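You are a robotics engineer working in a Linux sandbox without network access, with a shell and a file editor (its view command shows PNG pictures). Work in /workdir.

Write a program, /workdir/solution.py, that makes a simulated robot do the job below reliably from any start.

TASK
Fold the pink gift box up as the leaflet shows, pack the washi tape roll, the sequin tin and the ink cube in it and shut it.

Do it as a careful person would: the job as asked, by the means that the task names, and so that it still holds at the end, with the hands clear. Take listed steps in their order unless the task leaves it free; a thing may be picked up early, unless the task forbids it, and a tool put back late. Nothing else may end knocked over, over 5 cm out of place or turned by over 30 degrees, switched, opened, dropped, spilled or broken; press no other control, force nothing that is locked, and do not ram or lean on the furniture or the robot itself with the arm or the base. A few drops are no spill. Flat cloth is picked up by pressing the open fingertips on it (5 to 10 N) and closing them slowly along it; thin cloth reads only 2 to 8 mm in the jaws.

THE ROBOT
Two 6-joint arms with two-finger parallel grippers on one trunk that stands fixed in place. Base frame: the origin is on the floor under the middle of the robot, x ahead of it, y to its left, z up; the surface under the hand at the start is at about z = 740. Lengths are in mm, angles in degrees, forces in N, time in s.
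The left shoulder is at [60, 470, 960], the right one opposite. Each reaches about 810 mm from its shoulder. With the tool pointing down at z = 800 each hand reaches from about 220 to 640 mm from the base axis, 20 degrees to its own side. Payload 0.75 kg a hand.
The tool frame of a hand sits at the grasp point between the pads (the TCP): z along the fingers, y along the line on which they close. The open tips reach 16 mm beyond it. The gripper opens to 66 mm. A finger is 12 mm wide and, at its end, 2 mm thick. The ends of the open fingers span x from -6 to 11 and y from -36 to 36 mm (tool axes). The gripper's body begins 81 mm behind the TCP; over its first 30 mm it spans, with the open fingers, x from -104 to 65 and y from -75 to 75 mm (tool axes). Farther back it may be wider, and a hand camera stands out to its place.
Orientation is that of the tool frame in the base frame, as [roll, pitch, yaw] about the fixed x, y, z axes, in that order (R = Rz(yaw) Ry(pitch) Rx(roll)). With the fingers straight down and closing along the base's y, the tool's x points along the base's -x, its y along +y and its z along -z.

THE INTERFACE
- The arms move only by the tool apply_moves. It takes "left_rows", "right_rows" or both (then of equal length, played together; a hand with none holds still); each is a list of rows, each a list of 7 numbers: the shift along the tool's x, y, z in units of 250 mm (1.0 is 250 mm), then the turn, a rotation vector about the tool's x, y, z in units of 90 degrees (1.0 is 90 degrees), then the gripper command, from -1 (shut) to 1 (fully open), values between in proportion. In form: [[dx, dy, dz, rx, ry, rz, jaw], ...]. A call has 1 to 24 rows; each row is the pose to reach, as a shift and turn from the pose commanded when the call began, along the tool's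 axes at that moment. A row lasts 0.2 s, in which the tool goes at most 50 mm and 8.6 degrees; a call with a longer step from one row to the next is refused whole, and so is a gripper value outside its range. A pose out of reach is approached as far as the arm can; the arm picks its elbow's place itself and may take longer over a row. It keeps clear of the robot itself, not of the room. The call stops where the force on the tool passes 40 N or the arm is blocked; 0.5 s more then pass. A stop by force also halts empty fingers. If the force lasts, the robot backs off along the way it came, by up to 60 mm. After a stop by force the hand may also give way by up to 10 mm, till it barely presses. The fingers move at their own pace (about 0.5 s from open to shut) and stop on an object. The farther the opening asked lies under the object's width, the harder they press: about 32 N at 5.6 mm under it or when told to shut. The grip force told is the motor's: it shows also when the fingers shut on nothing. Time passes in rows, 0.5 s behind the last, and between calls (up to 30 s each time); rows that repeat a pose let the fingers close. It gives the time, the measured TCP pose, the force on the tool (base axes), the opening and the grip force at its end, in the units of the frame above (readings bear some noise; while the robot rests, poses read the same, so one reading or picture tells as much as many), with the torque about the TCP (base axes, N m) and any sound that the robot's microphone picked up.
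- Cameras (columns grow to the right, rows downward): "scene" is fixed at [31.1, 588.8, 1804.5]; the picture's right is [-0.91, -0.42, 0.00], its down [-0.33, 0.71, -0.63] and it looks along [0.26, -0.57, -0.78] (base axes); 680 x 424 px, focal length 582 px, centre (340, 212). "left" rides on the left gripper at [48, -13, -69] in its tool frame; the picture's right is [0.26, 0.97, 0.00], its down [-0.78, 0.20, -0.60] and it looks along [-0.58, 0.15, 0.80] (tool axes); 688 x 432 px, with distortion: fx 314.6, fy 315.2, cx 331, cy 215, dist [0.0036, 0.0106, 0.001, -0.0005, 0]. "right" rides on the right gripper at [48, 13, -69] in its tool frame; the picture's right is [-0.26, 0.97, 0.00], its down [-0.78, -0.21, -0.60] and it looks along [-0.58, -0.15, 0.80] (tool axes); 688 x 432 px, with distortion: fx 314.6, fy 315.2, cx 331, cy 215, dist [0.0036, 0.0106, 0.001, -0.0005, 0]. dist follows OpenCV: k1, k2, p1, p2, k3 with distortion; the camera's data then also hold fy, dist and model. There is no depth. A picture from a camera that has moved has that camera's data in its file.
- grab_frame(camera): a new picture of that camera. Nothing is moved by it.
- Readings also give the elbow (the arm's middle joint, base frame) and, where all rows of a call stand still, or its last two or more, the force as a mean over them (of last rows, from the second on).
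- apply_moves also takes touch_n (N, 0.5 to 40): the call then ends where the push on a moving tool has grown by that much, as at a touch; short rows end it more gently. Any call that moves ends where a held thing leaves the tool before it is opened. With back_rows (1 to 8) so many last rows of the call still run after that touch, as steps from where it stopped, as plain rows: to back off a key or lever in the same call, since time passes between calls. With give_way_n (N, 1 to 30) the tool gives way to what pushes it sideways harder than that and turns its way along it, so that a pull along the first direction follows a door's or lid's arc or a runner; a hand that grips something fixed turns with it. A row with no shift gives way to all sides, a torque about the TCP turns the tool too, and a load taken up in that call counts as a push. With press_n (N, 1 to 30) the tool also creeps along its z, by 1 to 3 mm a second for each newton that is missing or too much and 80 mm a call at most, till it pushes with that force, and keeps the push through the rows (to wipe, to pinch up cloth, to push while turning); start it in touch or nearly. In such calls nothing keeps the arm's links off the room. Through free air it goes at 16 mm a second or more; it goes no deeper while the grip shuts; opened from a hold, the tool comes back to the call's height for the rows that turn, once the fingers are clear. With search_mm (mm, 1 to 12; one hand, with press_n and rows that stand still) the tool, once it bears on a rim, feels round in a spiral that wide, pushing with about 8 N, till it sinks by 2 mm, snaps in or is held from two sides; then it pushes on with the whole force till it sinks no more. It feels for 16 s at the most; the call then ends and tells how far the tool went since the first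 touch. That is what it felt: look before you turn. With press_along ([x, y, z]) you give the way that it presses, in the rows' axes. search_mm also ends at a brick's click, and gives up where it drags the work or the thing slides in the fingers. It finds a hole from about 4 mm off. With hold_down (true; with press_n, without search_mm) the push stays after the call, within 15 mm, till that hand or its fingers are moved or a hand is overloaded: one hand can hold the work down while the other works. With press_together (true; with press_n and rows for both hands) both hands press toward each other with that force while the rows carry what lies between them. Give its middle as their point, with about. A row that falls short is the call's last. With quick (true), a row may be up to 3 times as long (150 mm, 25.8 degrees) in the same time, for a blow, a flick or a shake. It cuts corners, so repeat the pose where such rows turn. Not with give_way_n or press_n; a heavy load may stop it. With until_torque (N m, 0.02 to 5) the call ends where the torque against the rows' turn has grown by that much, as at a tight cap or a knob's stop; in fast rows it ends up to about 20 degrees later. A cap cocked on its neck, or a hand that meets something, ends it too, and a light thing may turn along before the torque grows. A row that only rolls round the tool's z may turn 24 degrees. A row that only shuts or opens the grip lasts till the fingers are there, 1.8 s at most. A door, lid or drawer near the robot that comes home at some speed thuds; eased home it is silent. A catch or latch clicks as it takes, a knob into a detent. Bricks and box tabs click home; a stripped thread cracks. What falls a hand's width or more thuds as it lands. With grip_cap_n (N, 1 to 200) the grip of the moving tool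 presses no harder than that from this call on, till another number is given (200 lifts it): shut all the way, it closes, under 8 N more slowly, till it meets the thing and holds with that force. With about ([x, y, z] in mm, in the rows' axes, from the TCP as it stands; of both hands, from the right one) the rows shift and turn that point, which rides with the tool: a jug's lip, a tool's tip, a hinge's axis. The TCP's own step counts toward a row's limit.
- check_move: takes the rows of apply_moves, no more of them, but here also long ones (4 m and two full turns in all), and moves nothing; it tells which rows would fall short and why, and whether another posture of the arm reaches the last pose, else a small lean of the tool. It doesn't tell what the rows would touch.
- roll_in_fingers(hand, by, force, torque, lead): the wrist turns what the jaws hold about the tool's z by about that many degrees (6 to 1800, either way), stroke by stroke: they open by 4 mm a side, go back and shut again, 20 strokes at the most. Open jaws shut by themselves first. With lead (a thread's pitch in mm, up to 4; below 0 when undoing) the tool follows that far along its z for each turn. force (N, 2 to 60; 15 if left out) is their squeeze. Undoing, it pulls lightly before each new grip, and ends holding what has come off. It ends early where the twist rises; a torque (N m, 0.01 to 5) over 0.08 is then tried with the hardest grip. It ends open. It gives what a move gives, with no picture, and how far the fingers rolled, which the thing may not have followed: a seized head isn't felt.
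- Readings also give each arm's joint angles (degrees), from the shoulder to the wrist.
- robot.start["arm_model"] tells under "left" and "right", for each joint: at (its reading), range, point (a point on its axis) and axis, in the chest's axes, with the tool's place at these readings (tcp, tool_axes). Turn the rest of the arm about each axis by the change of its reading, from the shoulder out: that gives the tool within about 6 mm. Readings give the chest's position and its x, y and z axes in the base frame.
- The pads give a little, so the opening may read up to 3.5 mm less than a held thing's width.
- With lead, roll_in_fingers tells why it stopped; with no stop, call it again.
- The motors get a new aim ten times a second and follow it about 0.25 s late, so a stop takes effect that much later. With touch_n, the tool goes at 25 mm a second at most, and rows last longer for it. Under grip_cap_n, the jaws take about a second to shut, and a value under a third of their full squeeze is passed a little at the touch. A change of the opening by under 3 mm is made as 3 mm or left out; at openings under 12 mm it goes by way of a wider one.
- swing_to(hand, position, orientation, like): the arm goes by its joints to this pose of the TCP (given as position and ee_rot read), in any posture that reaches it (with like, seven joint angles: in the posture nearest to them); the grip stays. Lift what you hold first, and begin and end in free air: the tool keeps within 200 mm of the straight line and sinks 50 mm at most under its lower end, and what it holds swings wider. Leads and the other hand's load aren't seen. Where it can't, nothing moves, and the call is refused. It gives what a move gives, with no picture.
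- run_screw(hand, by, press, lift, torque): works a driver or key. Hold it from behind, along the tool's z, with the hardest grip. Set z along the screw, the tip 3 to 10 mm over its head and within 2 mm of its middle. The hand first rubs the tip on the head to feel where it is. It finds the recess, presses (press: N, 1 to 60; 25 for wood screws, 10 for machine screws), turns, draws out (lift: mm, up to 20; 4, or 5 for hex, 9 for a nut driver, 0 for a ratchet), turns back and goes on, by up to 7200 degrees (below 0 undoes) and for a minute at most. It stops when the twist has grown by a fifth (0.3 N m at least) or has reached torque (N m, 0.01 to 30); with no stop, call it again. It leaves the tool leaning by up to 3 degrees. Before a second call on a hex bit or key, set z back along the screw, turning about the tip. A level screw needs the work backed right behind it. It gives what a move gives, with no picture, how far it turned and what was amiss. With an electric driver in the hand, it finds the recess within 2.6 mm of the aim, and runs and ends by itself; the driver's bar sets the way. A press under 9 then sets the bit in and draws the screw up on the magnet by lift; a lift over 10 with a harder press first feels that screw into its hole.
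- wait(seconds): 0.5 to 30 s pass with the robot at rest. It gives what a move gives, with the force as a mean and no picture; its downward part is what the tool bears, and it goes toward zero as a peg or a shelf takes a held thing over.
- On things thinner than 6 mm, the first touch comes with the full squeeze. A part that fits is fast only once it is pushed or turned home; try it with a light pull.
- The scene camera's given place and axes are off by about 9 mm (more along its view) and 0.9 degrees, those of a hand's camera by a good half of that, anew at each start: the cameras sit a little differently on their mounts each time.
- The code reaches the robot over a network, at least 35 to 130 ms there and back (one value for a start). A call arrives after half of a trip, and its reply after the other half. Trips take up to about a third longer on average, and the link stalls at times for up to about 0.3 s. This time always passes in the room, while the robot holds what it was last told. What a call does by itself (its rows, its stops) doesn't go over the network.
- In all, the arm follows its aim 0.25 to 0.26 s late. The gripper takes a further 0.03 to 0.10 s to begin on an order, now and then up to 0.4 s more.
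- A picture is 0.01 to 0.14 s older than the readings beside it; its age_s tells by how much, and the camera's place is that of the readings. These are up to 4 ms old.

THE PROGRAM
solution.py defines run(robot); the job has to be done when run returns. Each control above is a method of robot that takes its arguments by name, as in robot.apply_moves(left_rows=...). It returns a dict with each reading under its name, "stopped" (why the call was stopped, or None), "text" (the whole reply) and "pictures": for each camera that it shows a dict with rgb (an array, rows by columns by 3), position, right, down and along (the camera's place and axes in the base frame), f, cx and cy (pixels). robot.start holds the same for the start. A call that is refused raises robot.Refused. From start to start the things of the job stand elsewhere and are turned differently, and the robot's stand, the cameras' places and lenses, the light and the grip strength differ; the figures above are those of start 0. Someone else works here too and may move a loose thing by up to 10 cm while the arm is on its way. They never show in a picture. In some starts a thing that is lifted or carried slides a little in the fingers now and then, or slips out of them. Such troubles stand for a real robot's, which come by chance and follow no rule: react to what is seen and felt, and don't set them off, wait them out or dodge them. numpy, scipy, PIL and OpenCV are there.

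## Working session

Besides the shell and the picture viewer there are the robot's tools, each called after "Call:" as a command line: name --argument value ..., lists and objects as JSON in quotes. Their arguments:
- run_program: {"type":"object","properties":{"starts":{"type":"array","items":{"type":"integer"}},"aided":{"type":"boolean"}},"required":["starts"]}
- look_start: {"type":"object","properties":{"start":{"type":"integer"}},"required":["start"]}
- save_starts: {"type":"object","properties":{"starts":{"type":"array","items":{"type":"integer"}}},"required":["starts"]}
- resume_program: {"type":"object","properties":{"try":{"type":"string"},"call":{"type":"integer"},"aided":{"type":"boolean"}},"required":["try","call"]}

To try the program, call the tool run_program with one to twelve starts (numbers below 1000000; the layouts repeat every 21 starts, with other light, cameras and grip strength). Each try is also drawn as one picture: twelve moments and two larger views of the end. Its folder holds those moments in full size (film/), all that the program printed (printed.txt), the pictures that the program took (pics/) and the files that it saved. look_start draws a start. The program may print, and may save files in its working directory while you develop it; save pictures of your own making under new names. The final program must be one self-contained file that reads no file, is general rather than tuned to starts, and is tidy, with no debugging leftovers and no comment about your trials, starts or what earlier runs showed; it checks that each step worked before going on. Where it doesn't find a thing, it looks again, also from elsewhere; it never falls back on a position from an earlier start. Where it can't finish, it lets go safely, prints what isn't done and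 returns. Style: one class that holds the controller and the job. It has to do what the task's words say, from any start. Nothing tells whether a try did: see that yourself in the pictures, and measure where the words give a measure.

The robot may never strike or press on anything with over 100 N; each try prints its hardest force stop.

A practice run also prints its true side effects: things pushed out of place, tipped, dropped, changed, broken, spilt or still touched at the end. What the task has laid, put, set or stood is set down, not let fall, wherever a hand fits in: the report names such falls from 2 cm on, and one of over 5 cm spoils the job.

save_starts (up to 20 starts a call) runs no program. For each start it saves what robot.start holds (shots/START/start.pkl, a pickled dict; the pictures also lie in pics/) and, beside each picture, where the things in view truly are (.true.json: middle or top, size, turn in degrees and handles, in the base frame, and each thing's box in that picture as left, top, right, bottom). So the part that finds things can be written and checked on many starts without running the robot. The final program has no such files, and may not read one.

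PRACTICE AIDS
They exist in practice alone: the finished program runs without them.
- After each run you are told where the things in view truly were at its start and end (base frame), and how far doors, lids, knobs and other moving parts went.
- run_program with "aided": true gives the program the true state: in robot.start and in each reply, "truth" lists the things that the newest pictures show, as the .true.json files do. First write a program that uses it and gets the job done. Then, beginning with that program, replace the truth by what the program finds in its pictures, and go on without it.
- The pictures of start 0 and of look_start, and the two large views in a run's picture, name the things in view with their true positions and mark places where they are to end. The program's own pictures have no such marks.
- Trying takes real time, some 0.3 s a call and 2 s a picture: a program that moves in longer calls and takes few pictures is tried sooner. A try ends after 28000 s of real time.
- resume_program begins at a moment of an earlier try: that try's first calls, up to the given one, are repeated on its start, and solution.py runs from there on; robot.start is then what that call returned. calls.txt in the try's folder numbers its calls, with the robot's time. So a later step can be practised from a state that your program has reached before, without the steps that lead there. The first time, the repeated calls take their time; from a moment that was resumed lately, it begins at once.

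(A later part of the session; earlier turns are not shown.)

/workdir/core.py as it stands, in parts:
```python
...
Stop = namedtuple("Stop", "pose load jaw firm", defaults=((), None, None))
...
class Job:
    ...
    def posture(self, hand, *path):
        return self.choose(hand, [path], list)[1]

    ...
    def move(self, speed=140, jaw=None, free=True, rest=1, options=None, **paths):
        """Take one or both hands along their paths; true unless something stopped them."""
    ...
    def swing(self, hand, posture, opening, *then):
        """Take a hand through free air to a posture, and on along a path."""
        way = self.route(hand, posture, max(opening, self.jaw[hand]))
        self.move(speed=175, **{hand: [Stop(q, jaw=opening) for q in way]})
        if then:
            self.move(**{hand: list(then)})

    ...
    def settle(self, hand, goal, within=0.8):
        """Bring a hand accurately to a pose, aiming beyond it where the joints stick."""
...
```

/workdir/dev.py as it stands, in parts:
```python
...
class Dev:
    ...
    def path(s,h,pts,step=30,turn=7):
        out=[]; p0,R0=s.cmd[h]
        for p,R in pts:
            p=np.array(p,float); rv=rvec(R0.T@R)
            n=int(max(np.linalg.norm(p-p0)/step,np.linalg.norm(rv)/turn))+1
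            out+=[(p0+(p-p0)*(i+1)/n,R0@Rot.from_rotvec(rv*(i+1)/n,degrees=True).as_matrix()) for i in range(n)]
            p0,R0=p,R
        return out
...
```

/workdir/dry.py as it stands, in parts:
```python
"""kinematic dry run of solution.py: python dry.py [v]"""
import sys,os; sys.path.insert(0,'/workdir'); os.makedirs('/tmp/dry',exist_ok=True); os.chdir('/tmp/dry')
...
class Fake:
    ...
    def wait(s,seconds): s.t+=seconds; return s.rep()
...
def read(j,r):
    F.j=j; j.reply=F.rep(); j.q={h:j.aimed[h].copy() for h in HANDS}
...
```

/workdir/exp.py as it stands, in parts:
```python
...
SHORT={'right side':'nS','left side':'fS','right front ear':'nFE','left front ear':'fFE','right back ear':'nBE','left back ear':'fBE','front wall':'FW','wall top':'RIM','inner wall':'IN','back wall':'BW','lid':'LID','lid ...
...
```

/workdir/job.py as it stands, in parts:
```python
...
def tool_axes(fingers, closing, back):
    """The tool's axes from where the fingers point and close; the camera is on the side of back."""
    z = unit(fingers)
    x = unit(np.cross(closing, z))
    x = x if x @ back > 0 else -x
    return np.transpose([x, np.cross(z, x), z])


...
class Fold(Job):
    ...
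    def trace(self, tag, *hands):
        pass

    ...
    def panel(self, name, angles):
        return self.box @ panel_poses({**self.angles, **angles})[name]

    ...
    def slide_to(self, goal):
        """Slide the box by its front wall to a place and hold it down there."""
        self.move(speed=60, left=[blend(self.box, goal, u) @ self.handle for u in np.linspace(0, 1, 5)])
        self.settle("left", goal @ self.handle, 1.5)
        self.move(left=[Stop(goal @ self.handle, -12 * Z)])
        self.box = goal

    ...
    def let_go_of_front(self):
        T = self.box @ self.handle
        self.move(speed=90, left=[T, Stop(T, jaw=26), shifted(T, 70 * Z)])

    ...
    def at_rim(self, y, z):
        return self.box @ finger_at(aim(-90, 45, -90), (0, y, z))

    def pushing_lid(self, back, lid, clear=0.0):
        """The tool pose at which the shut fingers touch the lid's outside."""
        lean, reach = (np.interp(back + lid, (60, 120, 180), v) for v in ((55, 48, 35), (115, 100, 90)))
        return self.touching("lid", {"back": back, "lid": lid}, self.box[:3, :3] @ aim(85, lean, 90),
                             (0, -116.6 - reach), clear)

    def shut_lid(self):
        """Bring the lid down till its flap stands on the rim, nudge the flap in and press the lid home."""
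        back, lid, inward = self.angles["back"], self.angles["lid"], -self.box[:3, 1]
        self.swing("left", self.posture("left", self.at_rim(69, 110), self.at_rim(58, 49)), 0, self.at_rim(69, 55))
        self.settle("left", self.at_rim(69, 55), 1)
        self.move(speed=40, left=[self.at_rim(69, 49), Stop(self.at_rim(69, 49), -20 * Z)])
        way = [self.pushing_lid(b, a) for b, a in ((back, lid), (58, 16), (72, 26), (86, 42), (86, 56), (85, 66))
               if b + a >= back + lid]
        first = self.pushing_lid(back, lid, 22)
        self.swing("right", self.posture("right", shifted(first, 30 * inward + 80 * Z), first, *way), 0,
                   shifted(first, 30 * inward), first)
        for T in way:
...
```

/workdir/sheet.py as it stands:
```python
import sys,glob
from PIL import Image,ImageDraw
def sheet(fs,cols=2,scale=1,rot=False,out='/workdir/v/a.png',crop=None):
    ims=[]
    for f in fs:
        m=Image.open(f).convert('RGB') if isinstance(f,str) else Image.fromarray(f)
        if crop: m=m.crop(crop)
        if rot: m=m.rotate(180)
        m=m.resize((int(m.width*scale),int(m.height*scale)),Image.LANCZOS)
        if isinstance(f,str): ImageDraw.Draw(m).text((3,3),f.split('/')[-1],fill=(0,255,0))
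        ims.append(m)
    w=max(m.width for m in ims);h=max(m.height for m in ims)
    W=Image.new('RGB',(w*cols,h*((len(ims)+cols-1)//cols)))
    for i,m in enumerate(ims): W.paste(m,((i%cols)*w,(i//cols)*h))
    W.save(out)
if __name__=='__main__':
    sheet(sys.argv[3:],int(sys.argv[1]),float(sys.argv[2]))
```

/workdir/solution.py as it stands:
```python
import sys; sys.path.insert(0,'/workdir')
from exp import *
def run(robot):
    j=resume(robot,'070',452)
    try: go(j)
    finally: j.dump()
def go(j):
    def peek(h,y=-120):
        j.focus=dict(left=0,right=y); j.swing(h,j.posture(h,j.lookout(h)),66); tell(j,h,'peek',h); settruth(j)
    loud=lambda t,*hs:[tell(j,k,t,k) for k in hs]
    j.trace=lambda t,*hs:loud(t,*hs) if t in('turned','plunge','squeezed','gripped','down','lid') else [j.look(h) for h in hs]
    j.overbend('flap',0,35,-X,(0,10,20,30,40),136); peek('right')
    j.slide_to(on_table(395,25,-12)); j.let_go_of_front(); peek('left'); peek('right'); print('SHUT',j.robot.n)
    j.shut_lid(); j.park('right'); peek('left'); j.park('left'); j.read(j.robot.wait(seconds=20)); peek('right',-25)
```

```bash
cd /workdir && head -12 runs/072_start3/printed.txt; ls runs/072_start3/pics | grep png | tail -16 | tr '\n' ' '; python - <<'EOF'
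import pickle,sys
sys.path.insert(0,'/workdir')
from exp import *
L=pickle.load(open('runs/072_start3/log.pkl','rb'))
for e in L[-16:]:
    T=e['truth']; T=T if isinstance(T,list) else T['things']
    print(e['view']['hand'],[(SHORT.get(t['name'][14:],t['name'][14:]),t['centre'],t.get('now',t.get('tilt'))) for t in T if t['name'][14:] in ('','lid','back wall','lid flap')])
from sheet import sheet
sheet([np.ascontiguousarray(e['view']['rgb'][::-1,::-1]) for e in L[-10:-4]],2,0.85)
EOF
```

```text
! flap 0 [  2.9  34.7 114.8  87.9  82.1 -58.8]
#458 turned r tip [1, -196, 128] F [5, 0, -5] op 43.7 11 | FLAP=64 FW=90 IN=87 RIM=94 nFE=90 LID=7 nS=92 fW=92 nW=95 fS=90 fBE=93 box(406, 15, 2, 0)
#460 turned r tip [1, -191, 126] F [2, 0, -4] op 39.5 11 | FLAP=86 box(405, 15, 2, 1)
#462 turned r tip [-1, -187, 116] F [2, 2, -4] op 36.7 10 | FLAP=113 fFE=90 LID=9 box(405, 15, 2, 0)
#464 turned r tip [0, -191, 105] F [-4, -2, -1] op 36.1 11 | FLAP=142 BW=31 box(405, 15, 2, 1)
#469 peek r tip [-72, -223, 158] F [4, 3, -2] op 66.1 0 | FLAP=83 LID=6 nBE=94 box(405, 15, 2, 0)
#474 peek l tip [-74, 100, 158] F [5, -3, -2] op 66.1 0 | RIM=93 box(389, 30, -11, 0)
#476 peek r tip [-72, -223, 159] F [2, 3, 0] op 66.1 0 | 
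SHUT 476
#486 lid r tip [1, -207, 89] F [0, 0, -6] op 0.0 10 | RIM=95 IN=85
#488 lid r tip [-1, -130, 144] F [-1, -1, -4] op 0.0 9 | LID=12 BW=60
#490 lid r tip [1, -74, 147] F [-3, -5, 1] op 0.0 10 | LID=16 BW=79
545_right.png 556_right.png 558_right.png 560_right.png 562_right.png 564_right.png 566_right.png 568_left.png 570_right.png 572_left.png 574_left.png 575_right.png 577_left.png 579_right.png 582_right.png 585_left.png right [('', [389.0, 30.0, 741.0], 0), ('', [453.0, -317.0, 750.0], 0), ('', [537.0, -336.0, 750.0], 0), ('FLAP', [348.0, -172.0, 862.0], 83.2), ('LID', [357.0, -129.0, 806.0], 6.2), ('BW', [371.0, -59.0, 753.0], 31.6)]
right [('', [389.0, 30.0, 741.0], 0), ('', [453.0, -317.0, 750.0], 0), ('', [537.0, -336.0, 750.0], 0), ('FLAP', [348.0, -172.0, 862.0], 83.2), ('LID', [357.0, -129.0, 806.0], 6.2), ('BW', [371.0, -59.0, 753.0], 31.6)]
right [('', [389.0, 30.0, 742.0], 0), ('', [453.0, -317.0, 750.0], 0), ('', [537.0, -336.0, 750.0], 0), ('FLAP', [365.0, -87.0, 915.0], 83.1), ('LID', [366.0, -83.0, 845.0], 12.2), ('BW', [372.0, -51.0, 762.0], 59.5)]
right [('', [389.0, 30.0, 742.0], 0), ('', [453.0, -317.0, 750.0], 0), ('', [537.0, -336.0, 750.0], 0), ('FLAP', [379.0, -20.0, 919.0], 83.1), ('LID', [374.0, -43.0, 853.0], 15.8), ('BW', [374.0, -44.0, 764.0], 78.9)]
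right [('', [389.0, 30.0, 742.0], 1), ('', [453.0, -317.0, 750.0], 0), ('', [537.0, -336.0, 750.0], 0), ('LID', [383.0, -1.0, 842.0], 34.5), ('FLAP', [394.0, 53.0, 887.0], 83.1), ('BW', [375.0, -40.0, 766.0], 90.7)]
right [('', [389.0, 30.0, 742.0], 0), ('', [453.0, -317.0, 750.0], 0), ('', [537.0, -336.0, 750.0], 0), ('LID', [385.0, 11.0, 829.0], 49.8), ('FLAP', [398.0, 74.0, 859.0], 83.1), ('BW', [375.0, -40.0, 765.0], 90.7)]
right [('', [389.0, 30.0, 741.0], 0), ('', [453.0, -317.0, 750.0], 0), ('', [537.0, -336.0, 750.0], 0), ('LID', [386.0, 16.0, 821.0], 58.3), ('FLAP', [400.0, 83.0, 841.0], 83.1), ('BW', [375.0, -40.0, 764.0], 90.7)]
left [('', [389.0, 50.0, 745.0], 3), ('', [453.0, -317.0, 750.0], 0), ('', [537.0, -336.0, 750.0], 0), ('LID', [385.0, 30.0, 826.0], 56.1), ('FLAP', [398.0, 95.0, 852.0], 83.0), ('BW', [375.0, -21.0, 764.0], 90.5)]
right [('', [390.0, 53.0, 745.0], 3), ('', [453.0, -317.0, 750.0], 0), ('', [537.0, -336.0, 750.0], 0), ('LID', [388.0, 41.0, 811.0], 71.1), ('FLAP', [402.0, 110.0, 819.0], 82.8), ('BW', [376.0, -18.0, 764.0], 90.2)]
left [('', [398.0, 41.0, 741.0], 0), ('', [453.0, -317.0, 750.0], 0), ('', [537.0, -336.0, 750.0], 0), ('LID', [396.0, 34.0, 808.0], 70.0), ('FLAP', [410.0, 102.0, 813.0], 87.0), ('BW', [384.0, -28.0, 764.0], 90.9), ('', [712.0, -148.0, 873.0], 0)]
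left [('', [399.0, 41.0, 741.0], 0), ('', [453.0, -317.0, 750.0], 0), ('', [537.0, -336.0, 750.0], 0), ('LID', [397.0, 33.0, 808.0], 69.8), ('FLAP', [411.0, 101.0, 813.0], 87.4), ('BW', [384.0, -29.0, 764.0], 91.1), ('', [712.0, -148.0, 873.0], 0)]
right [('', [399.0, 41.0, 741.0], 0), ('', [453.0, -317.0, 750.0], 0), ('', [537.0, -336.0, 750.0], 0), ('LID', [397.0, 33.0, 808.0], 69.8), ('FLAP', [411.0, 101.0, 813.0], 87.4), ('BW', [384.0, -29.0, 764.0], 91.1), ('', [712.0, -148.0, 873.0], 0)]
left [('', [391.0, 95.0, 766.0], 20), ('', [453.0, -317.0, 750.0], 0), ('', [537.0, -336.0, 750.0], 0), ('LID', [385.0, 64.0, 821.0], 79.0), ('FLAP', [398.0, 129.0, 846.0], 83.6), ('BW', [377.0, 20.0, 762.0], 85.4), ('', [712.0, -148.0, 873.0], 0)]
right [('', [394.0, 100.0, 765.0], 20), ('', [453.0, -317.0, 750.0], 0), ('', [537.0, -336.0, 750.0], 0), ('LID', [388.0, 69.0, 821.0], 79.0), ('FLAP', [400.0, 134.0, 846.0], 83.5), ('BW', [380.0, 24.0, 762.0], 85.4), ('', [712.0, -148.0, 873.0], 0)]
right [('', [400.0, 105.0, 769.0], 22), ('', [453.0, -317.0, 750.0], 0), ('', [537.0, -336.0, 750.0], 0), ('LID', [391.0, 52.0, 839.0], 61.5), ('FLAP', [400.0, 102.0, 887.0], 83.3), ('BW', [387.0, 28.0, 762.0], 81.8), ('', [712.0, -148.0, 873.0], 0)]
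left [('', [384.0, 127.0, 830.0], 57), ('', [453.0, -317.0, 750.0], 0), ('', [537.0, -336.0, 750.0], 0), ('BW', [330.0, 83.0, 775.0], 49.5), ('LID', [254.0, 74.0, 811.0], 41.2), ('FLAP', [205.0, 80.0, 862.0], 83.1)]
```

View /workdir/v/a.png

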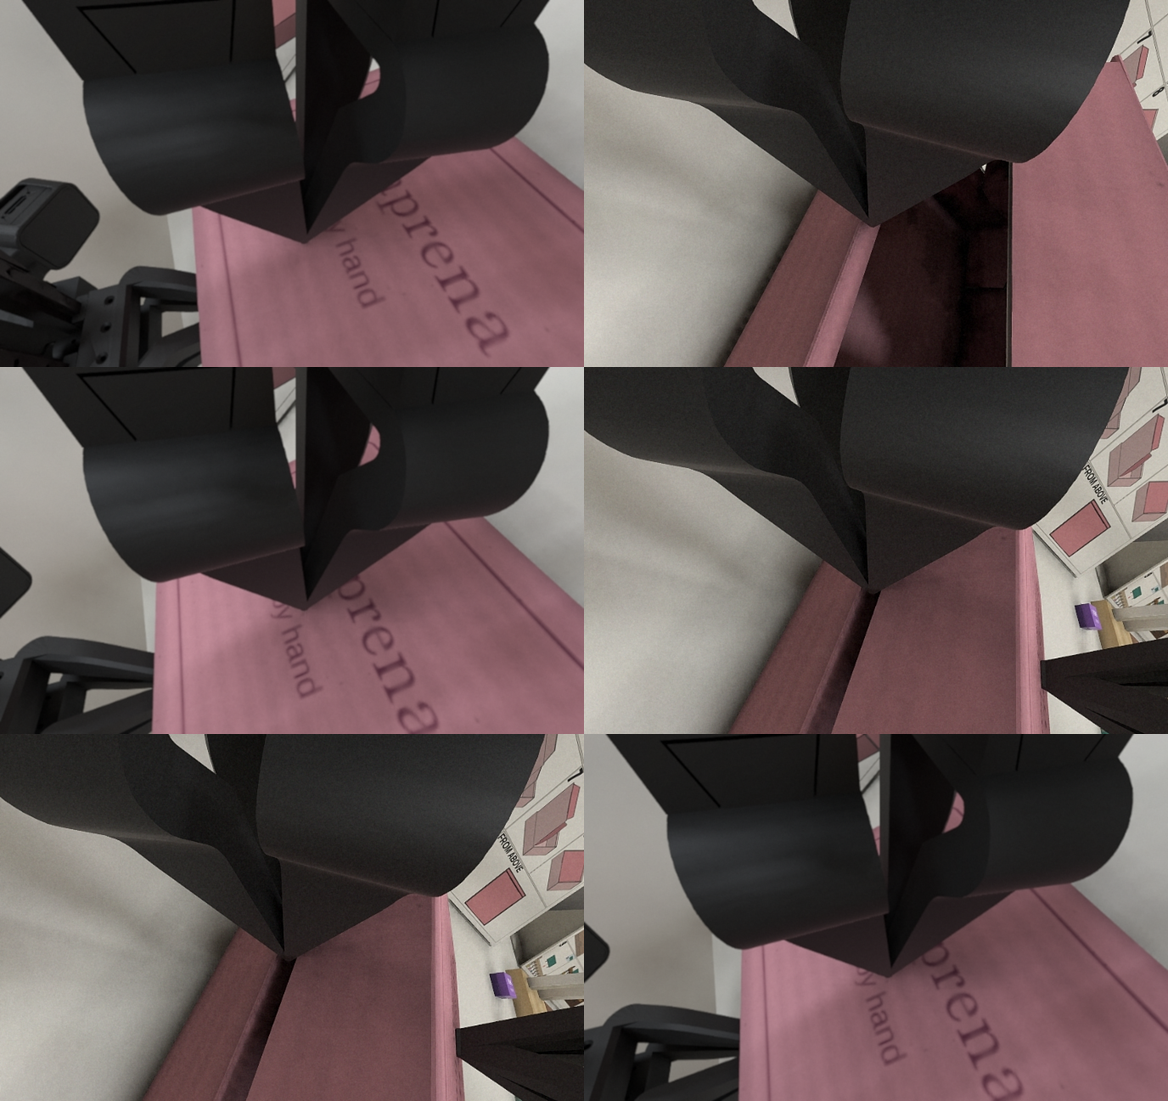

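```bash
cd /workdir
python - <<'EOF'
s=open('job.py').read()
s=s.replace("aim(-90, 45, -90), (0, y, z)","aim(-90, 45), (0, y, z)")
a=s.index('        self.swing("left", self.posture("left", self.at_rim(69, 110)')
s=s[:a]+'''        self.swing("left", self.posture("left", self.at_rim(65, 110), self.at_rim(61, 52)), 0, self.at_rim(65, 58))
        self.settle("left", self.at_rim(65, 58), 1)
        self.move(speed=40, left=[self.at_rim(65, 52), Stop(self.at_rim(65, 52), -12 * Z)])
        way = [self.pushing_lid(b, a) for b, a in ((back, lid), (60, 12), (78, 17), (90, 36), (90, 52), (90, 62))
               if b + a >= back + lid]
        first = self.pushing_lid(back, lid, 22)
        self.swing("right", self.posture("right", shifted(first, 30 * inward + 80 * Z), first, *way), 0,
                   shifted(first, 30 * inward), first)
        for T in way:
            self.move(speed=60, right=[T])
            self.trace("lid", "right")
        self.move(speed=60, left=[self.at_rim(65, 52), self.at_rim(70, 60), self.at_rim(84, 57)])
        self.settle("left", self.at_rim(82, 55), 1)
        self.trace("lid", "left")
        self.move(speed=40, right=[self.pushing_lid(90, 70), Stop(self.pushing_lid(90, 76), -4 * Z)])
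        self.trace("lid", "right", "left")
        self.move(speed=30, left=[self.at_rim(72, 55), Stop(self.at_rim(61, 55), 4 * inward)])
        self.trace("lid", "left")
        self.move(speed=30, rest=2, left=[Stop(self.at_rim(61, 52), 4 * inward)],
                  right=[Stop(self.pushing_lid(90, 79), -8 * Z)])
        self.trace("lid", "left", "right")
        self.move(speed=50, left=[self.at_rim(69, 56), self.at_rim(84, 64), self.at_rim(120, 100)])
        self.trace("lid", "left")
        home = self.pushing_lid(89, 92)
        self.move(speed=40, rest=5, right=[Stop(home, -8 * Z)])
        self.trace("lid", "right")
        self.read(self.robot.wait(seconds=5))
        self.move(speed=60, right=[home, shifted(home, 50 * Z)])
        self.trace("lid", "right")
        self.angles.update(back=89, lid=91)
'''
open('job.py','w').write(s)
s=open('solution.py').read()
s=s.replace("'070',452","'072',476")
a=s.index("    j.overbend"); b=s.index("    j.shut_lid")
open('solution.py','w').write(s[:a]+s[b:])
EOF
python dry.py | grep -v "finger/[a-z ]*', [01])\]"
```

```text
dry ok 69
```

Call:
resume_program --try "072_start3" --call 476 --aided true

```text
start 3: the program ran to its end; ended at 963 s after 48 calls; force stops 0; side effects: none; picture: runs/073_start3/film.png
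truly, at the start (base frame, mm): pink gift box middle [416.0, 35.0, 741.0], turned 179.0 degrees; washi tape roll middle [380.0, -333.0, 750.0], turned -89.0 degrees; pink gift box inside top [416.0, 33.0, 743.0], turned 179.0 degrees; sequin tin middle [453.0, -317.0, 750.0], turned -84.0 degrees; ink cube middle [537.0, -336.0, 750.0], turned -82.0 degrees; pink gift box right side middle [312.0, 37.0, 741.0], turned to 0.0 degrees (shut 90.0, open 0.0); price board middle [409.0, -487.0, 777.0], turned -90.0 degrees; ball nut middle [329.0, -455.0, 752.0], turned -90.0 degrees; pink gift box right front ear middle [314.0, 134.0, 741.0], turned to -0.0 degrees (shut 90.0, open 0.0); pink gift box lid flap middle [411.0, -233.0, 741.0], turned to 0.0 degrees (shut 90.0, open 0.0); pink gift box front wall middle [418.0, 129.0, 741.0], turned to -0.0 degrees (shut 90.0, open 0.0); pink gift box right back ear middle [310.0, -57.0, 741.0], turned to 0.0 degrees (shut 90.0, open 0.0); header sign middle [489.0, -487.0, 779.0], turned -90.0 degrees; pink gift box wall top middle [419.0, 155.0, 741.0], turned to -0.0 degrees (shut 90.0, open 0.0); pink gift box back wall middle [414.0, -59.0, 741.0], turned to -0.0 degrees (shut 90.0, open 0.0); stand post middle [574.0, -452.0, 835.0], turned -90.0 degrees
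truly, at the end (base frame, mm): pink gift box middle [394.0, 47.0, 741.0], turned 167.0 degrees; washi tape roll middle [380.0, -333.0, 750.0], turned -89.0 degrees; pink gift box inside top [393.0, 45.0, 743.0], turned 167.0 degrees; sequin tin middle [453.0, -317.0, 750.0], turned -84.0 degrees; ink cube middle [537.0, -336.0, 750.0], turned -82.0 degrees; pink gift box right lid wing middle [305.0, 1.0, 840.0], turned to 95.0 degrees (shut 90.0, open 0.0); pink gift box lid flap middle [381.0, -6.0, 920.0], turned to 20.8 degrees (shut 90.0, open 0.0); pink gift box lid middle [375.0, -33.0, 841.0], turned to 52.9 degrees (shut 90.0, open 0.0); pink gift box right back ear middle [324.0, -6.0, 763.0], turned to 91.4 degrees (shut 90.0, open 0.0); pink gift box back wall middle [374.0, -36.0, 759.0], turned to 52.1 degrees (shut 90.0, open 0.0); pink gift box left lid wing middle [453.0, -33.0, 840.0], turned to 91.9 degrees (shut 90.0, open 0.0); pink gift box right side middle [315.0, 65.0, 764.0], turned to 91.4 degrees (shut 90.0, open 0.0); pink gift box left back ear middle [433.0, -32.0, 764.0], turned to 89.2 degrees (shut 90.0, open 0.0); pink gift box wall top middle [409.0, 114.0, 786.0], turned to 92.0 degrees (shut 90.0, open 0.0); pink gift box left side middle [473.0, 29.0, 764.0], turned to 90.1 degrees (shut 90.0, open 0.0); pink gift box inner wall middle [408.0, 110.0, 764.0], turned to 87.1 degrees (shut 90.0, open 0.0)
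truly, parts that move: pink gift box right side turns from 90 (shut) to 0 (open) degrees: 0 at the start, 0 to 91.5 on the way, 91.4 at the end; pink gift box right front ear turns from 90 (shut) to 0 (open) degrees: -0 at the start, -0 to 89.6 on the way, 89.6 at the end; pink gift box lid flap turns from 90 (shut) to 0 (open) degrees: 0 at the start, -1.6 to 141.5 on the way, 20.8 at the end; pink gift box front wall turns from 90 (shut) to 0 (open) degrees: -0 at the start, -0 to 90 on the way, 89.4 at the end; pink gift box right back ear turns from 90 (shut) to 0 (open) degrees: 0 at the start, 0 to 94.2 on the way, 91.4 at the end; pink gift box wall top turns from 90 (shut) to 0 (open) degrees: -0 at the start, -0 to 94 on the way, 92 at the end; pink gift box back wall turns from 90 (shut) to 0 (open) degrees: -0 at the start, -0 to 90.8 on the way, 52.1 at the end; pink gift box inner wall turns from 90 (shut) to 0 (open) degrees: 86.9 at the start, 86.5 to 87.2 on the way, 87.1 at the end
#488 lid r tip [0, -208, 89] F [0, 0, -5] op 0.0 14 | RIM=93 FLAP=83 FW=89 IN=86 LID=6 nFE=90 nW=95 fS=90 nS=92 BW=32 fBE=93 box(389, 30, -11, 1)
#490 lid r tip [0, -134, 143] F [1, 0, -3] op 0.0 14 | LID=12 BW=57 box(389, 30, -11, 2)
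#492 lid r tip [0, -75, 150] F [-3, -5, 1] op 0.0 14 | LID=15 BW=77
#494 lid r tip [2, -16, 129] F [-3, -6, 2] op 0.0 14 | LID=32 BW=91 box(389, 30, -11, 3)
#496 lid r tip [2, 3, 107] F [-2, -6, 2] op 0.0 14 | LID=50 box(389, 30, -11, 2)
#498 lid r tip [1, 11, 94] F [-3, -7, 3] op 0.0 14 | LID=61
#502 lid l tip [-1, 82, 55] F [6, -2, -5] op 0.0 16 | fW=92 box(388, 34, -12, 0)
#504 lid r tip [-6, 16, 64] F [-1, -4, 3] op 0.0 14 | LID=79 FLAP=68 box(385, 31, -11, 0)
#505 lid l tip [-1, 82, 55] F [6, -2, -2] op 0.0 16 | nBE=94
#507 lid l tip [6, 67, 55] F [-6, 8, 4] op 0.0 16 | FLAP=65 box(387, 25, -13, 0)
#509 lid l tip [2, 61, 55] F [-4, 7, 5] op 0.0 16 | FLAP=47 LID=84 box(385, 22, -13, 0)
#510 lid r tip [-4, 13, 57] F [-2, -8, 9] op 0.0 14 | 
#512 lid l tip [1, 120, 101] F [6, -2, -3] op 0.0 16 | FLAP=42
#514 lid r tip [-3, 18, 50] F [-3, -8, 16] op 0.0 14 | LID=88 FLAP=-1 box(386, 27, -13, 0)
#517 lid r tip [-5, 18, 91] F [0, 2, -3] op 0.0 14 | LID=69 FLAP=21 BW=84 nBE=92 box(389, 43, -14, 0)
#520 peek l tip [-73, 101, 158] F [5, -3, -2] op 66.1 0 | LID=53 BW=52 box(394, 47, -13, 0)
#524 peek r tip [-71, -127, 151] F [-2, -4, 1] op 66.1 0 | fBE=89
```

```bash
cd /workdir
python - <<'EOF'
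s=open('job.py').read()
a=s.index('        self.move(speed=60, left=[self.at_rim(65, 52), self.at_rim(70, 60)')
s=s[:a]+'''        self.move(speed=60, left=[self.at_rim(65, 52), self.at_rim(70, 60), self.at_rim(110, 90)])

        def astride(lid, behind, clear=0.0):
            R = self.box[:3, :3] @ aim(-90, 28, -90)
            tip = apply(self.panel("lid", {"back": 90, "lid": lid}), (0, behind - 249.8, -clear))
            return finger_at(R, tip, 19 * np.sign(R[:, 1] @ inward))

        def behind(clear):
            return self.box @ finger_at(aim(90, 45), (0, -77 - clear, 33))

        self.angles.update(back=90, lid=62)
        self.swing("left", self.posture("left", astride(62, 13, 30), astride(78, 30)), 38, astride(62, 13, 8))
        self.settle("left", astride(62, 13, 8), 1.5)
        self.move(speed=50, left=[astride(62, 13), Stop(astride(70, 15), -2 * Z)])
        self.trace("lid", "left")
        self.angles.update(lid=70)
        self.move(right=[self.pushing_lid(90, 62, 20)])
        self.swing("right", self.posture("right", shifted(behind(25), 30 * Z), behind(0)), 60, behind(10))
        self.settle("right", behind(10), 1.5)
        self.move(speed=40, right=[behind(0)])
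        self.trace("lid", "right")
        self.move(speed=30, rest=2, left=[astride(70, 21), Stop(astride(70, 31), 5 * inward)],
                  right=[behind(0), Stop(behind(0), -4 * inward)])
        self.trace("lid", "left", "right")
        self.move(speed=30, rest=2, left=[Stop(astride(78, 30), 4 * inward - 3 * Z)])
        self.trace("lid", "left")
        self.angles.update(lid=78)
        self.move(speed=60, left=[Stop(astride(78, 30), -3 * Z)], right=[behind(0), behind(25)])
        self.trace("lid", "right")
        self.swing("right", self.posture("right", self.pushing_lid(90, 78, 30, 75), self.pushing_lid(90, 90, 0, 75)), 0,
                   self.pushing_lid(90, 78, 6, 75))
        self.move(speed=40, right=[Stop(self.pushing_lid(90, 78, 0, 75), -3 * Z)])
        self.trace("lid", "right")
        self.move(speed=60, left=[astride(78, 30), astride(78, 22, 8), astride(78, -20, 50)])
        self.trace("lid", "left")
        home = self.pushing_lid(90, 91, 0, 75)
        self.move(speed=40, rest=5, right=[Stop(home, -10 * Z)])
        self.trace("lid", "right")
        self.read(self.robot.wait(seconds=5))
        self.move(speed=60, right=[home, shifted(home, 50 * Z)])
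        self.trace("lid", "right")
        self.angles.update(back=89, lid=91)
'''
s=s.replace('''    def pushing_lid(self, back, lid, clear=0.0):''','''    def pushing_lid(self, back, lid, clear=0.0, reach=None):''')
s=s.replace('''        lean, reach = (np.interp(back + lid, (60, 120, 180), v) for v in ((55, 48, 35), (115, 100, 90)))
''','''        lean = np.interp(back + lid, (60, 120, 180), (55, 48, 40))
        reach = reach or np.interp(back + lid, (60, 120, 150), (115, 95, 78))
''')
open('job.py','w').write(s)
EOF
python dry.py | grep -v "finger/[a-z ]*', [01])\]"
```

```text
dry ok 91
```

Call:
resume_program --try "072_start3" --call 476 --aided true

```text
start 3: the program ran to its end; ended at 988 s after 60 calls; force stops 0; side effects: none; picture: runs/074_start3/film.png
truly, at the start (base frame, mm): pink gift box middle [416.0, 35.0, 741.0], turned 179.0 degrees; washi tape roll middle [380.0, -333.0, 750.0], turned -89.0 degrees; pink gift box inside top [416.0, 33.0, 743.0], turned 179.0 degrees; sequin tin middle [453.0, -317.0, 750.0], turned -84.0 degrees; ink cube middle [537.0, -336.0, 750.0], turned -82.0 degrees; pink gift box right side middle [312.0, 37.0, 741.0], turned to 0.0 degrees (shut 90.0, open 0.0); price board middle [409.0, -487.0, 777.0], turned -90.0 degrees; ball nut middle [329.0, -455.0, 752.0], turned -90.0 degrees; pink gift box right front ear middle [314.0, 134.0, 741.0], turned to -0.0 degrees (shut 90.0, open 0.0); pink gift box lid flap middle [411.0, -233.0, 741.0], turned to 0.0 degrees (shut 90.0, open 0.0); pink gift box front wall middle [418.0, 129.0, 741.0], turned to -0.0 degrees (shut 90.0, open 0.0); pink gift box right back ear middle [310.0, -57.0, 741.0], turned to 0.0 degrees (shut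 90.0, open 0.0); header sign middle [489.0, -487.0, 779.0], turned -90.0 degrees; pink gift box wall top middle [419.0, 155.0, 741.0], turned to -0.0 degrees (shut 90.0, open 0.0); pink gift box back wall middle [414.0, -59.0, 741.0], turned to -0.0 degrees (shut 90.0, open 0.0); stand post middle [574.0, -452.0, 835.0], turned -90.0 degrees
truly, at the end (base frame, mm): pink gift box middle [396.0, 73.0, 741.0], turned 168.0 degrees; washi tape roll middle [380.0, -333.0, 750.0], turned -89.0 degrees; pink gift box inside top [396.0, 72.0, 743.0], turned 168.0 degrees; sequin tin middle [453.0, -317.0, 750.0], turned -84.0 degrees; ink cube middle [537.0, -336.0, 750.0], turned -82.0 degrees; pink gift box right lid wing middle [309.0, 26.0, 839.0], turned to 94.9 degrees (shut 90.0, open 0.0); pink gift box lid middle [380.0, -5.0, 841.0], turned to 54.6 degrees (shut 90.0, open 0.0); pink gift box lid flap middle [387.0, 31.0, 901.0], turned to 83.3 degrees (shut 90.0, open 0.0); pink gift box right back ear middle [328.0, 18.0, 763.0], turned to 89.6 degrees (shut 90.0, open 0.0); pink gift box back wall middle [379.0, -10.0, 759.0], turned to 52.0 degrees (shut 90.0, open 0.0); pink gift box left lid wing middle [458.0, -4.0, 839.0], turned to 91.8 degrees (shut 90.0, open 0.0); pink gift box right side middle [317.0, 90.0, 764.0], turned to 91.4 degrees (shut 90.0, open 0.0); pink gift box left back ear middle [437.0, -5.0, 764.0], turned to 88.4 degrees (shut 90.0, open 0.0); pink gift box wall top middle [410.0, 141.0, 786.0], turned to 92.5 degrees (shut 90.0, open 0.0); pink gift box left side middle [476.0, 57.0, 764.0], turned to 90.1 degrees (shut 90.0, open 0.0); pink gift box inner wall middle [409.0, 137.0, 764.0], turned to 86.6 degrees (shut 90.0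, open 0.0)
truly, parts that move: pink gift box right side turns from 90 (shut) to 0 (open) degrees: 0 at the start, 0 to 91.5 on the way, 91.4 at the end; pink gift box right front ear turns from 90 (shut) to 0 (open) degrees: -0 at the start, -0 to -0 on the way, -0 at the end; pink gift box lid flap turns from 90 (shut) to 0 (open) degrees: 0 at the start, 0 to 125.6 on the way, 83.3 at the end; pink gift box front wall turns from 90 (shut) to 0 (open) degrees: -0 at the start, -0 to 89.7 on the way, 89.4 at the end; pink gift box right back ear turns from 90 (shut) to 0 (open) degrees: 0 at the start, 0 to 94.2 on the way, 89.6 at the end; pink gift box wall top turns from 90 (shut) to 0 (open) degrees: -0 at the start, -0 to 92.6 on the way, 92.5 at the end; pink gift box back wall turns from 90 (shut) to 0 (open) degrees: -0 at the start, -0 to 90.8 on the way, 52 at the end; pink gift box right lid wing turns from 90 (shut) to 0 (open) degrees: 95 at the start, 94.9 to 95 on the way, 94.9 at the end
#488 lid r tip [0, -207, 90] F [0, -1, -5] op 0.0 14 | RIM=93 FLAP=83 FW=89 IN=86 LID=6 fW=92 nW=95 nS=92 fS=90 BW=32 nBE=94 box(389, 30, -11, 0)
#490 lid r tip [0, -134, 142] F [1, 0, -4] op 0.0 13 | LID=12 BW=57 box(389, 30, -11, 1)
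#492 lid r tip [1, -75, 147] F [-2, -5, 1] op 0.0 14 | LID=16 BW=78 fBE=93
#494 lid r tip [1, -20, 123] F [-3, -5, 2] op 0.0 14 | LID=34 BW=91
#496 lid r tip [1, -7, 102] F [-2, -4, 4] op 0.0 14 | LID=50 box(389, 30, -11, 0)
#498 lid r tip [-1, -3, 84] F [-2, -5, 3] op 0.0 14 | LID=62
#505 lid l tip [0, 55, 79] F [3, -1, 4] op 38.1 0 | LID=69 box(389, 31, -11, 0)
#511 lid r tip [0, -78, 33] F [-3, -4, 2] op 59.9 0 | LID=70
#513 lid l tip [-2, 30, 79] F [-3, 4, 2] op 38.1 1 | FLAP=126 BW=88 LID=66 box(388, 34, -11, 0)
#514 lid r tip [-1, -74, 35] F [-2, -5, 2] op 59.9 0 | 
#516 lid l tip [-4, 38, 60] F [-3, 2, 2] op 38.6 2 | FLAP=122 BW=91 LID=76 box(387, 34, -10, 0)
#518 lid r tip [1, -101, 34] F [4, 4, -4] op 59.9 0 | FLAP=120 LID=77 box(390, 39, -10, 0)
#522 lid r tip [0, 0, 61] F [-2, -5, 4] op 0.0 10 |  box(390, 40, -10, 0)
#524 lid l tip [1, 83, 122] F [7, -3, -3] op 37.8 0 | FLAP=97 box(390, 41, -10, 0)
#526 lid r tip [-1, 2, 45] F [-3, -7, 15] op 0.0 10 | LID=92 FLAP=89
#529 lid r tip [-1, 5, 96] F [0, 2, -4] op 0.0 11 | LID=60 FLAP=83 BW=74 nBE=90 box(395, 71, -11, 0)
#532 peek l tip [-72, 102, 159] F [6, -4, -1] op 65.8 0 | LID=55 BW=52 box(396, 73, -12, 0)
#536 peek r tip [-74, -130, 148] F [-1, -4, 0] op 65.5 0 | fBE=88
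```

```bash
cd /workdir
python - <<'EOF'
s=open('job.py').read()
a=s.index('        def astride(lid, behind')
s=s[:a]+'''        def astride(lid, flap, clear=0.0):
            P = self.panel("lid", {"back": 90, "lid": lid})
            lower = apply(inv(P) @ self.panel("flap", {"back": 90, "lid": lid, "flap": flap}), (0, -275.8, 0))
            span = np.array([0, np.sqrt(42 ** 2 - lower[2] ** 2), -lower[2]])
            R = tool_axes(np.cross(X, span), span, -X)
            return P @ finger_at(R, lower + span / 2) @ pose((0, 0, -clear))

        def pressing(lid):
            R = self.box[:3, :3] @ aim(-90, 8, -90)
            return finger_at(R, apply(self.panel("lid", {"back": 90, "lid": lid}), (0, -214, 0)),
                             30 * np.sign(R[:, 1] @ inward))

        def behind(clear):
            return self.box @ finger_at(aim(90, 45), (0, -77 - clear, 33))

        self.angles.update(back=90, lid=58)
        flap = self.angles["flap"]
        self.swing("left", self.posture("left", astride(58, flap, 40), astride(78, 105)), 42, astride(58, flap, 10))
        self.settle("left", astride(58, flap, 10), 1.5)
        self.move(speed=50, left=[astride(58, flap), Stop(astride(66, flap), -Z)])
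        self.trace("lid", "left")
        self.angles.update(lid=66)
        self.move(right=[self.pushing_lid(90, 58, 20)])
        self.swing("right", self.posture("right", shifted(behind(25), 30 * Z), behind(0)), 60, behind(10))
        self.settle("right", behind(10), 1.5)
        self.move(speed=40, right=[behind(0)])
        self.settle("right", behind(0), 1.5)
        self.trace("lid", "right")
        self.move(speed=30, rest=2, left=[astride(68, 85), Stop(astride(70, 105), 2 * inward)])
        self.trace("lid", "left")
        self.settle("left", astride(70, 105), 1.5)
        self.trace("lid", "left", "right")
        self.move(speed=30, rest=2, left=[Stop(astride(78, 102), 2 * inward - 2 * Z)])
        self.trace("lid", "left")
        self.move(speed=50, left=[Stop(pressing(78), -2 * Z, 60)])
        self.trace("lid", "left")
        self.move(speed=40, rest=3, left=[Stop(pressing(92), -6 * Z)], right=[behind(0), behind(4)])
        self.trace("lid", "left")
        self.read(self.robot.wait(seconds=5))
        self.move(speed=60, left=[pressing(92), shifted(pressing(92), 50 * Z)], right=[behind(40)])
        self.trace("lid", "left")
        self.angles.update(back=89, lid=91)
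'''
s=s.replace("(90, 52), (90, 62))","(90, 48), (90, 58))")
open('job.py','w').write(s)
s=open('solution.py').read()
s=s.replace("'072',476","'070',452").replace("    j.shut_lid","    j.slide_to(on_table(395,25,-12)); j.let_go_of_front(); peek('left'); peek('right'); print('SHUT',j.robot.n)\n    j.shut_lid")
open('solution.py','w').write(s)
EOF
python dry.py | grep -v "finger/[a-z ]*', [01])\]"
```

```text
! shut_lid:480 l [('hand/hand', 22)]
! shut_lid:482 l [('finger/lid', 1), ('hand/hand', 19)]
dry ok 98
```

Call:
resume_program --try "070_start3" --call 452 --aided true

```text
start 3: the program ran to its end; ended at 952 s after 64 calls; force stops 0; side effects: none; picture: runs/075_start3/film.png
truly, at the start (base frame, mm): pink gift box middle [416.0, 35.0, 741.0], turned 179.0 degrees; washi tape roll middle [380.0, -333.0, 750.0], turned -89.0 degrees; pink gift box inside top [416.0, 33.0, 743.0], turned 179.0 degrees; sequin tin middle [453.0, -317.0, 750.0], turned -84.0 degrees; ink cube middle [537.0, -336.0, 750.0], turned -82.0 degrees; pink gift box right side middle [312.0, 37.0, 741.0], turned to 0.0 degrees (shut 90.0, open 0.0); price board middle [409.0, -487.0, 777.0], turned -90.0 degrees; ball nut middle [329.0, -455.0, 752.0], turned -90.0 degrees; pink gift box right front ear middle [314.0, 134.0, 741.0], turned to -0.0 degrees (shut 90.0, open 0.0); pink gift box lid flap middle [411.0, -233.0, 741.0], turned to 0.0 degrees (shut 90.0, open 0.0); pink gift box front wall middle [418.0, 129.0, 741.0], turned to -0.0 degrees (shut 90.0, open 0.0); pink gift box right back ear middle [310.0, -57.0, 741.0], turned to 0.0 degrees (shut 90.0, open 0.0); header sign middle [489.0, -487.0, 779.0], turned -90.0 degrees; pink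 gift box wall top middle [419.0, 155.0, 741.0], turned to -0.0 degrees (shut 90.0, open 0.0); pink gift box back wall middle [414.0, -59.0, 741.0], turned to -0.0 degrees (shut 90.0, open 0.0); stand post middle [574.0, -452.0, 835.0], turned -90.0 degrees
truly, at the end (base frame, mm): washi tape roll middle [380.0, -333.0, 750.0], turned -89.0 degrees; sequin tin middle [453.0, -317.0, 750.0], turned -84.0 degrees; ink cube middle [537.0, -336.0, 750.0], turned -82.0 degrees; pink gift box right back ear middle [318.0, -20.0, 763.0], turned to 89.5 degrees (shut 90.0, open 0.0); pink gift box back wall middle [372.0, -33.0, 764.0], turned to 87.4 degrees (shut 90.0, open 0.0); pink gift box right lid wing middle [309.0, 46.0, 766.0], turned to 94.5 degrees (shut 90.0, open 0.0); pink gift box lid middle [383.0, 31.0, 783.0], turned to 95.4 degrees (shut 90.0, open 0.0); pink gift box right side middle [305.0, 52.0, 764.0], turned to 91.5 degrees (shut 90.0, open 0.0); pink gift box wall top middle [397.0, 106.0, 786.0], turned to 92.4 degrees (shut 90.0, open 0.0); pink gift box left side middle [465.0, 24.0, 764.0], turned to 90.2 degrees (shut 90.0, open 0.0); pink gift box lid flap middle [395.0, 97.0, 762.0], turned to 84.1 degrees (shut 90.0, open 0.0); pink gift box inner wall middle [396.0, 102.0, 764.0], turned to 86.7 degrees (shut 90.0, open 0.0); pink gift box front wall middle [397.0, 109.0, 764.0], turned to 89.4 degrees (shut 90.0, open 0.0); ball nut middle [329.0, -455.0, 752.0], turned -90.0 degrees; leaflet middle [712.0, -148.0, 873.0], turned -91.0 degrees; price board middle [409.0, -487.0, 777.0], turned -90.0 degrees
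truly, parts that move: pink gift box right side turns from 90 (shut) to 0 (open) degrees: 0 at the start, 0 to 91.5 on the way, 91.5 at the end; pink gift box right front ear turns from 90 (shut) to 0 (open) degrees: -0 at the start, -0 to 89.6 on the way, 89.6 at the end; pink gift box lid flap turns from 90 (shut) to 0 (open) degrees: 0 at the start, 0 to 101.9 on the way, 84.1 at the end; pink gift box front wall turns from 90 (shut) to 0 (open) degrees: -0 at the start, -0 to 89.5 on the way, 89.4 at the end; pink gift box right back ear turns from 90 (shut) to 0 (open) degrees: 0 at the start, 0 to 94.2 on the way, 89.5 at the end; pink gift box wall top turns from 90 (shut) to 0 (open) degrees: -0 at the start, -0 to 93.7 on the way, 92.4 at the end; pink gift box back wall turns from 90 (shut) to 0 (open) degrees: -0 at the start, -0 to 90.7 on the way, 87.4 at the end; pink gift box inner wall turns from 90 (shut) to 0 (open) degrees: 86.9 at the start, 86.6 to 86.9 on the way, 86.7 at the end
#457 peek l tip [-75, 103, 158] F [5, -4, -2] op 66.1 0 | FLAP=62 LID=9 RIM=92 nW=95 fW=92 FW=89 IN=87 nS=92 BW=31 nBE=94 fS=90 box(388, 30, -11, 0)
#459 peek r tip [-73, -222, 157] F [0, 1, 3] op 66.1 0 | 
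SHUT 459
#469 lid r tip [0, -205, 93] F [1, 0, -5] op 0.0 16 | fBE=93
#471 lid r tip [0, -132, 142] F [1, 1, -5] op 0.0 16 | LID=12 BW=58 box(388, 30, -11, 1)
#473 lid r tip [1, -76, 147] F [-2, -5, 2] op 0.0 16 | LID=15 BW=78
#475 lid r tip [1, -19, 122] F [-2, -5, 2] op 0.0 16 | LID=35 BW=91
#477 lid r tip [1, -9, 107] F [-3, -6, 3] op 0.0 16 | LID=46 box(388, 30, -11, 0)
#479 lid r tip [0, -5, 90] F [-2, -5, 4] op 0.0 16 | LID=57
#487 lid l tip [-3, 52, 85] F [6, -4, 0] op 42.6 0 | LID=68 box(382, 33, -10, 0)
#492 lid r tip [0, -77, 33] F [-2, -4, 2] op 59.6 0 | 
#494 lid l tip [-2, 41, 67] F [0, 3, 4] op 43.1 1 | FLAP=93 BW=87 LID=77 box(383, 31, -11, 0)
#499 lid l tip [0, 39, 74] F [5, -2, -2] op 42.8 1 | FLAP=96 BW=85 LID=76 nBE=92 box(385, 32, -11, 0)
#500 lid r tip [2, -79, 32] F [-2, -4, 1] op 59.6 0 | 
#502 lid l tip [0, 43, 56] F [2, 2, 3] op 42.8 1 | FLAP=94 LID=84 box(385, 31, -11, 0)
#504 lid l tip [-1, 56, 60] F [-7, 4, 1] op 59.9 0 | FLAP=91 box(385, 38, -10, 0)
#506 lid l tip [-1, 57, 39] F [-3, 3, 13] op 59.6 0 | BW=87 FLAP=84 LID=96 nBE=90 box(384, 38, -10, 0)
#509 lid l tip [-1, 57, 87] F [0, -1, -4] op 59.6 0 | 
#512 peek l tip [-73, 100, 162] F [6, -3, -1] op 65.8 0 | 
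#516 peek r tip [-74, -126, 155] F [-1, -5, 2] op 65.5 0 |
```

```bash
cd /workdir
cp job.py job_075.py; python sheet.py 2 0.9 $(ls runs/075_start3/pics/*.png | tail -4)
```

```text
(no output)
```

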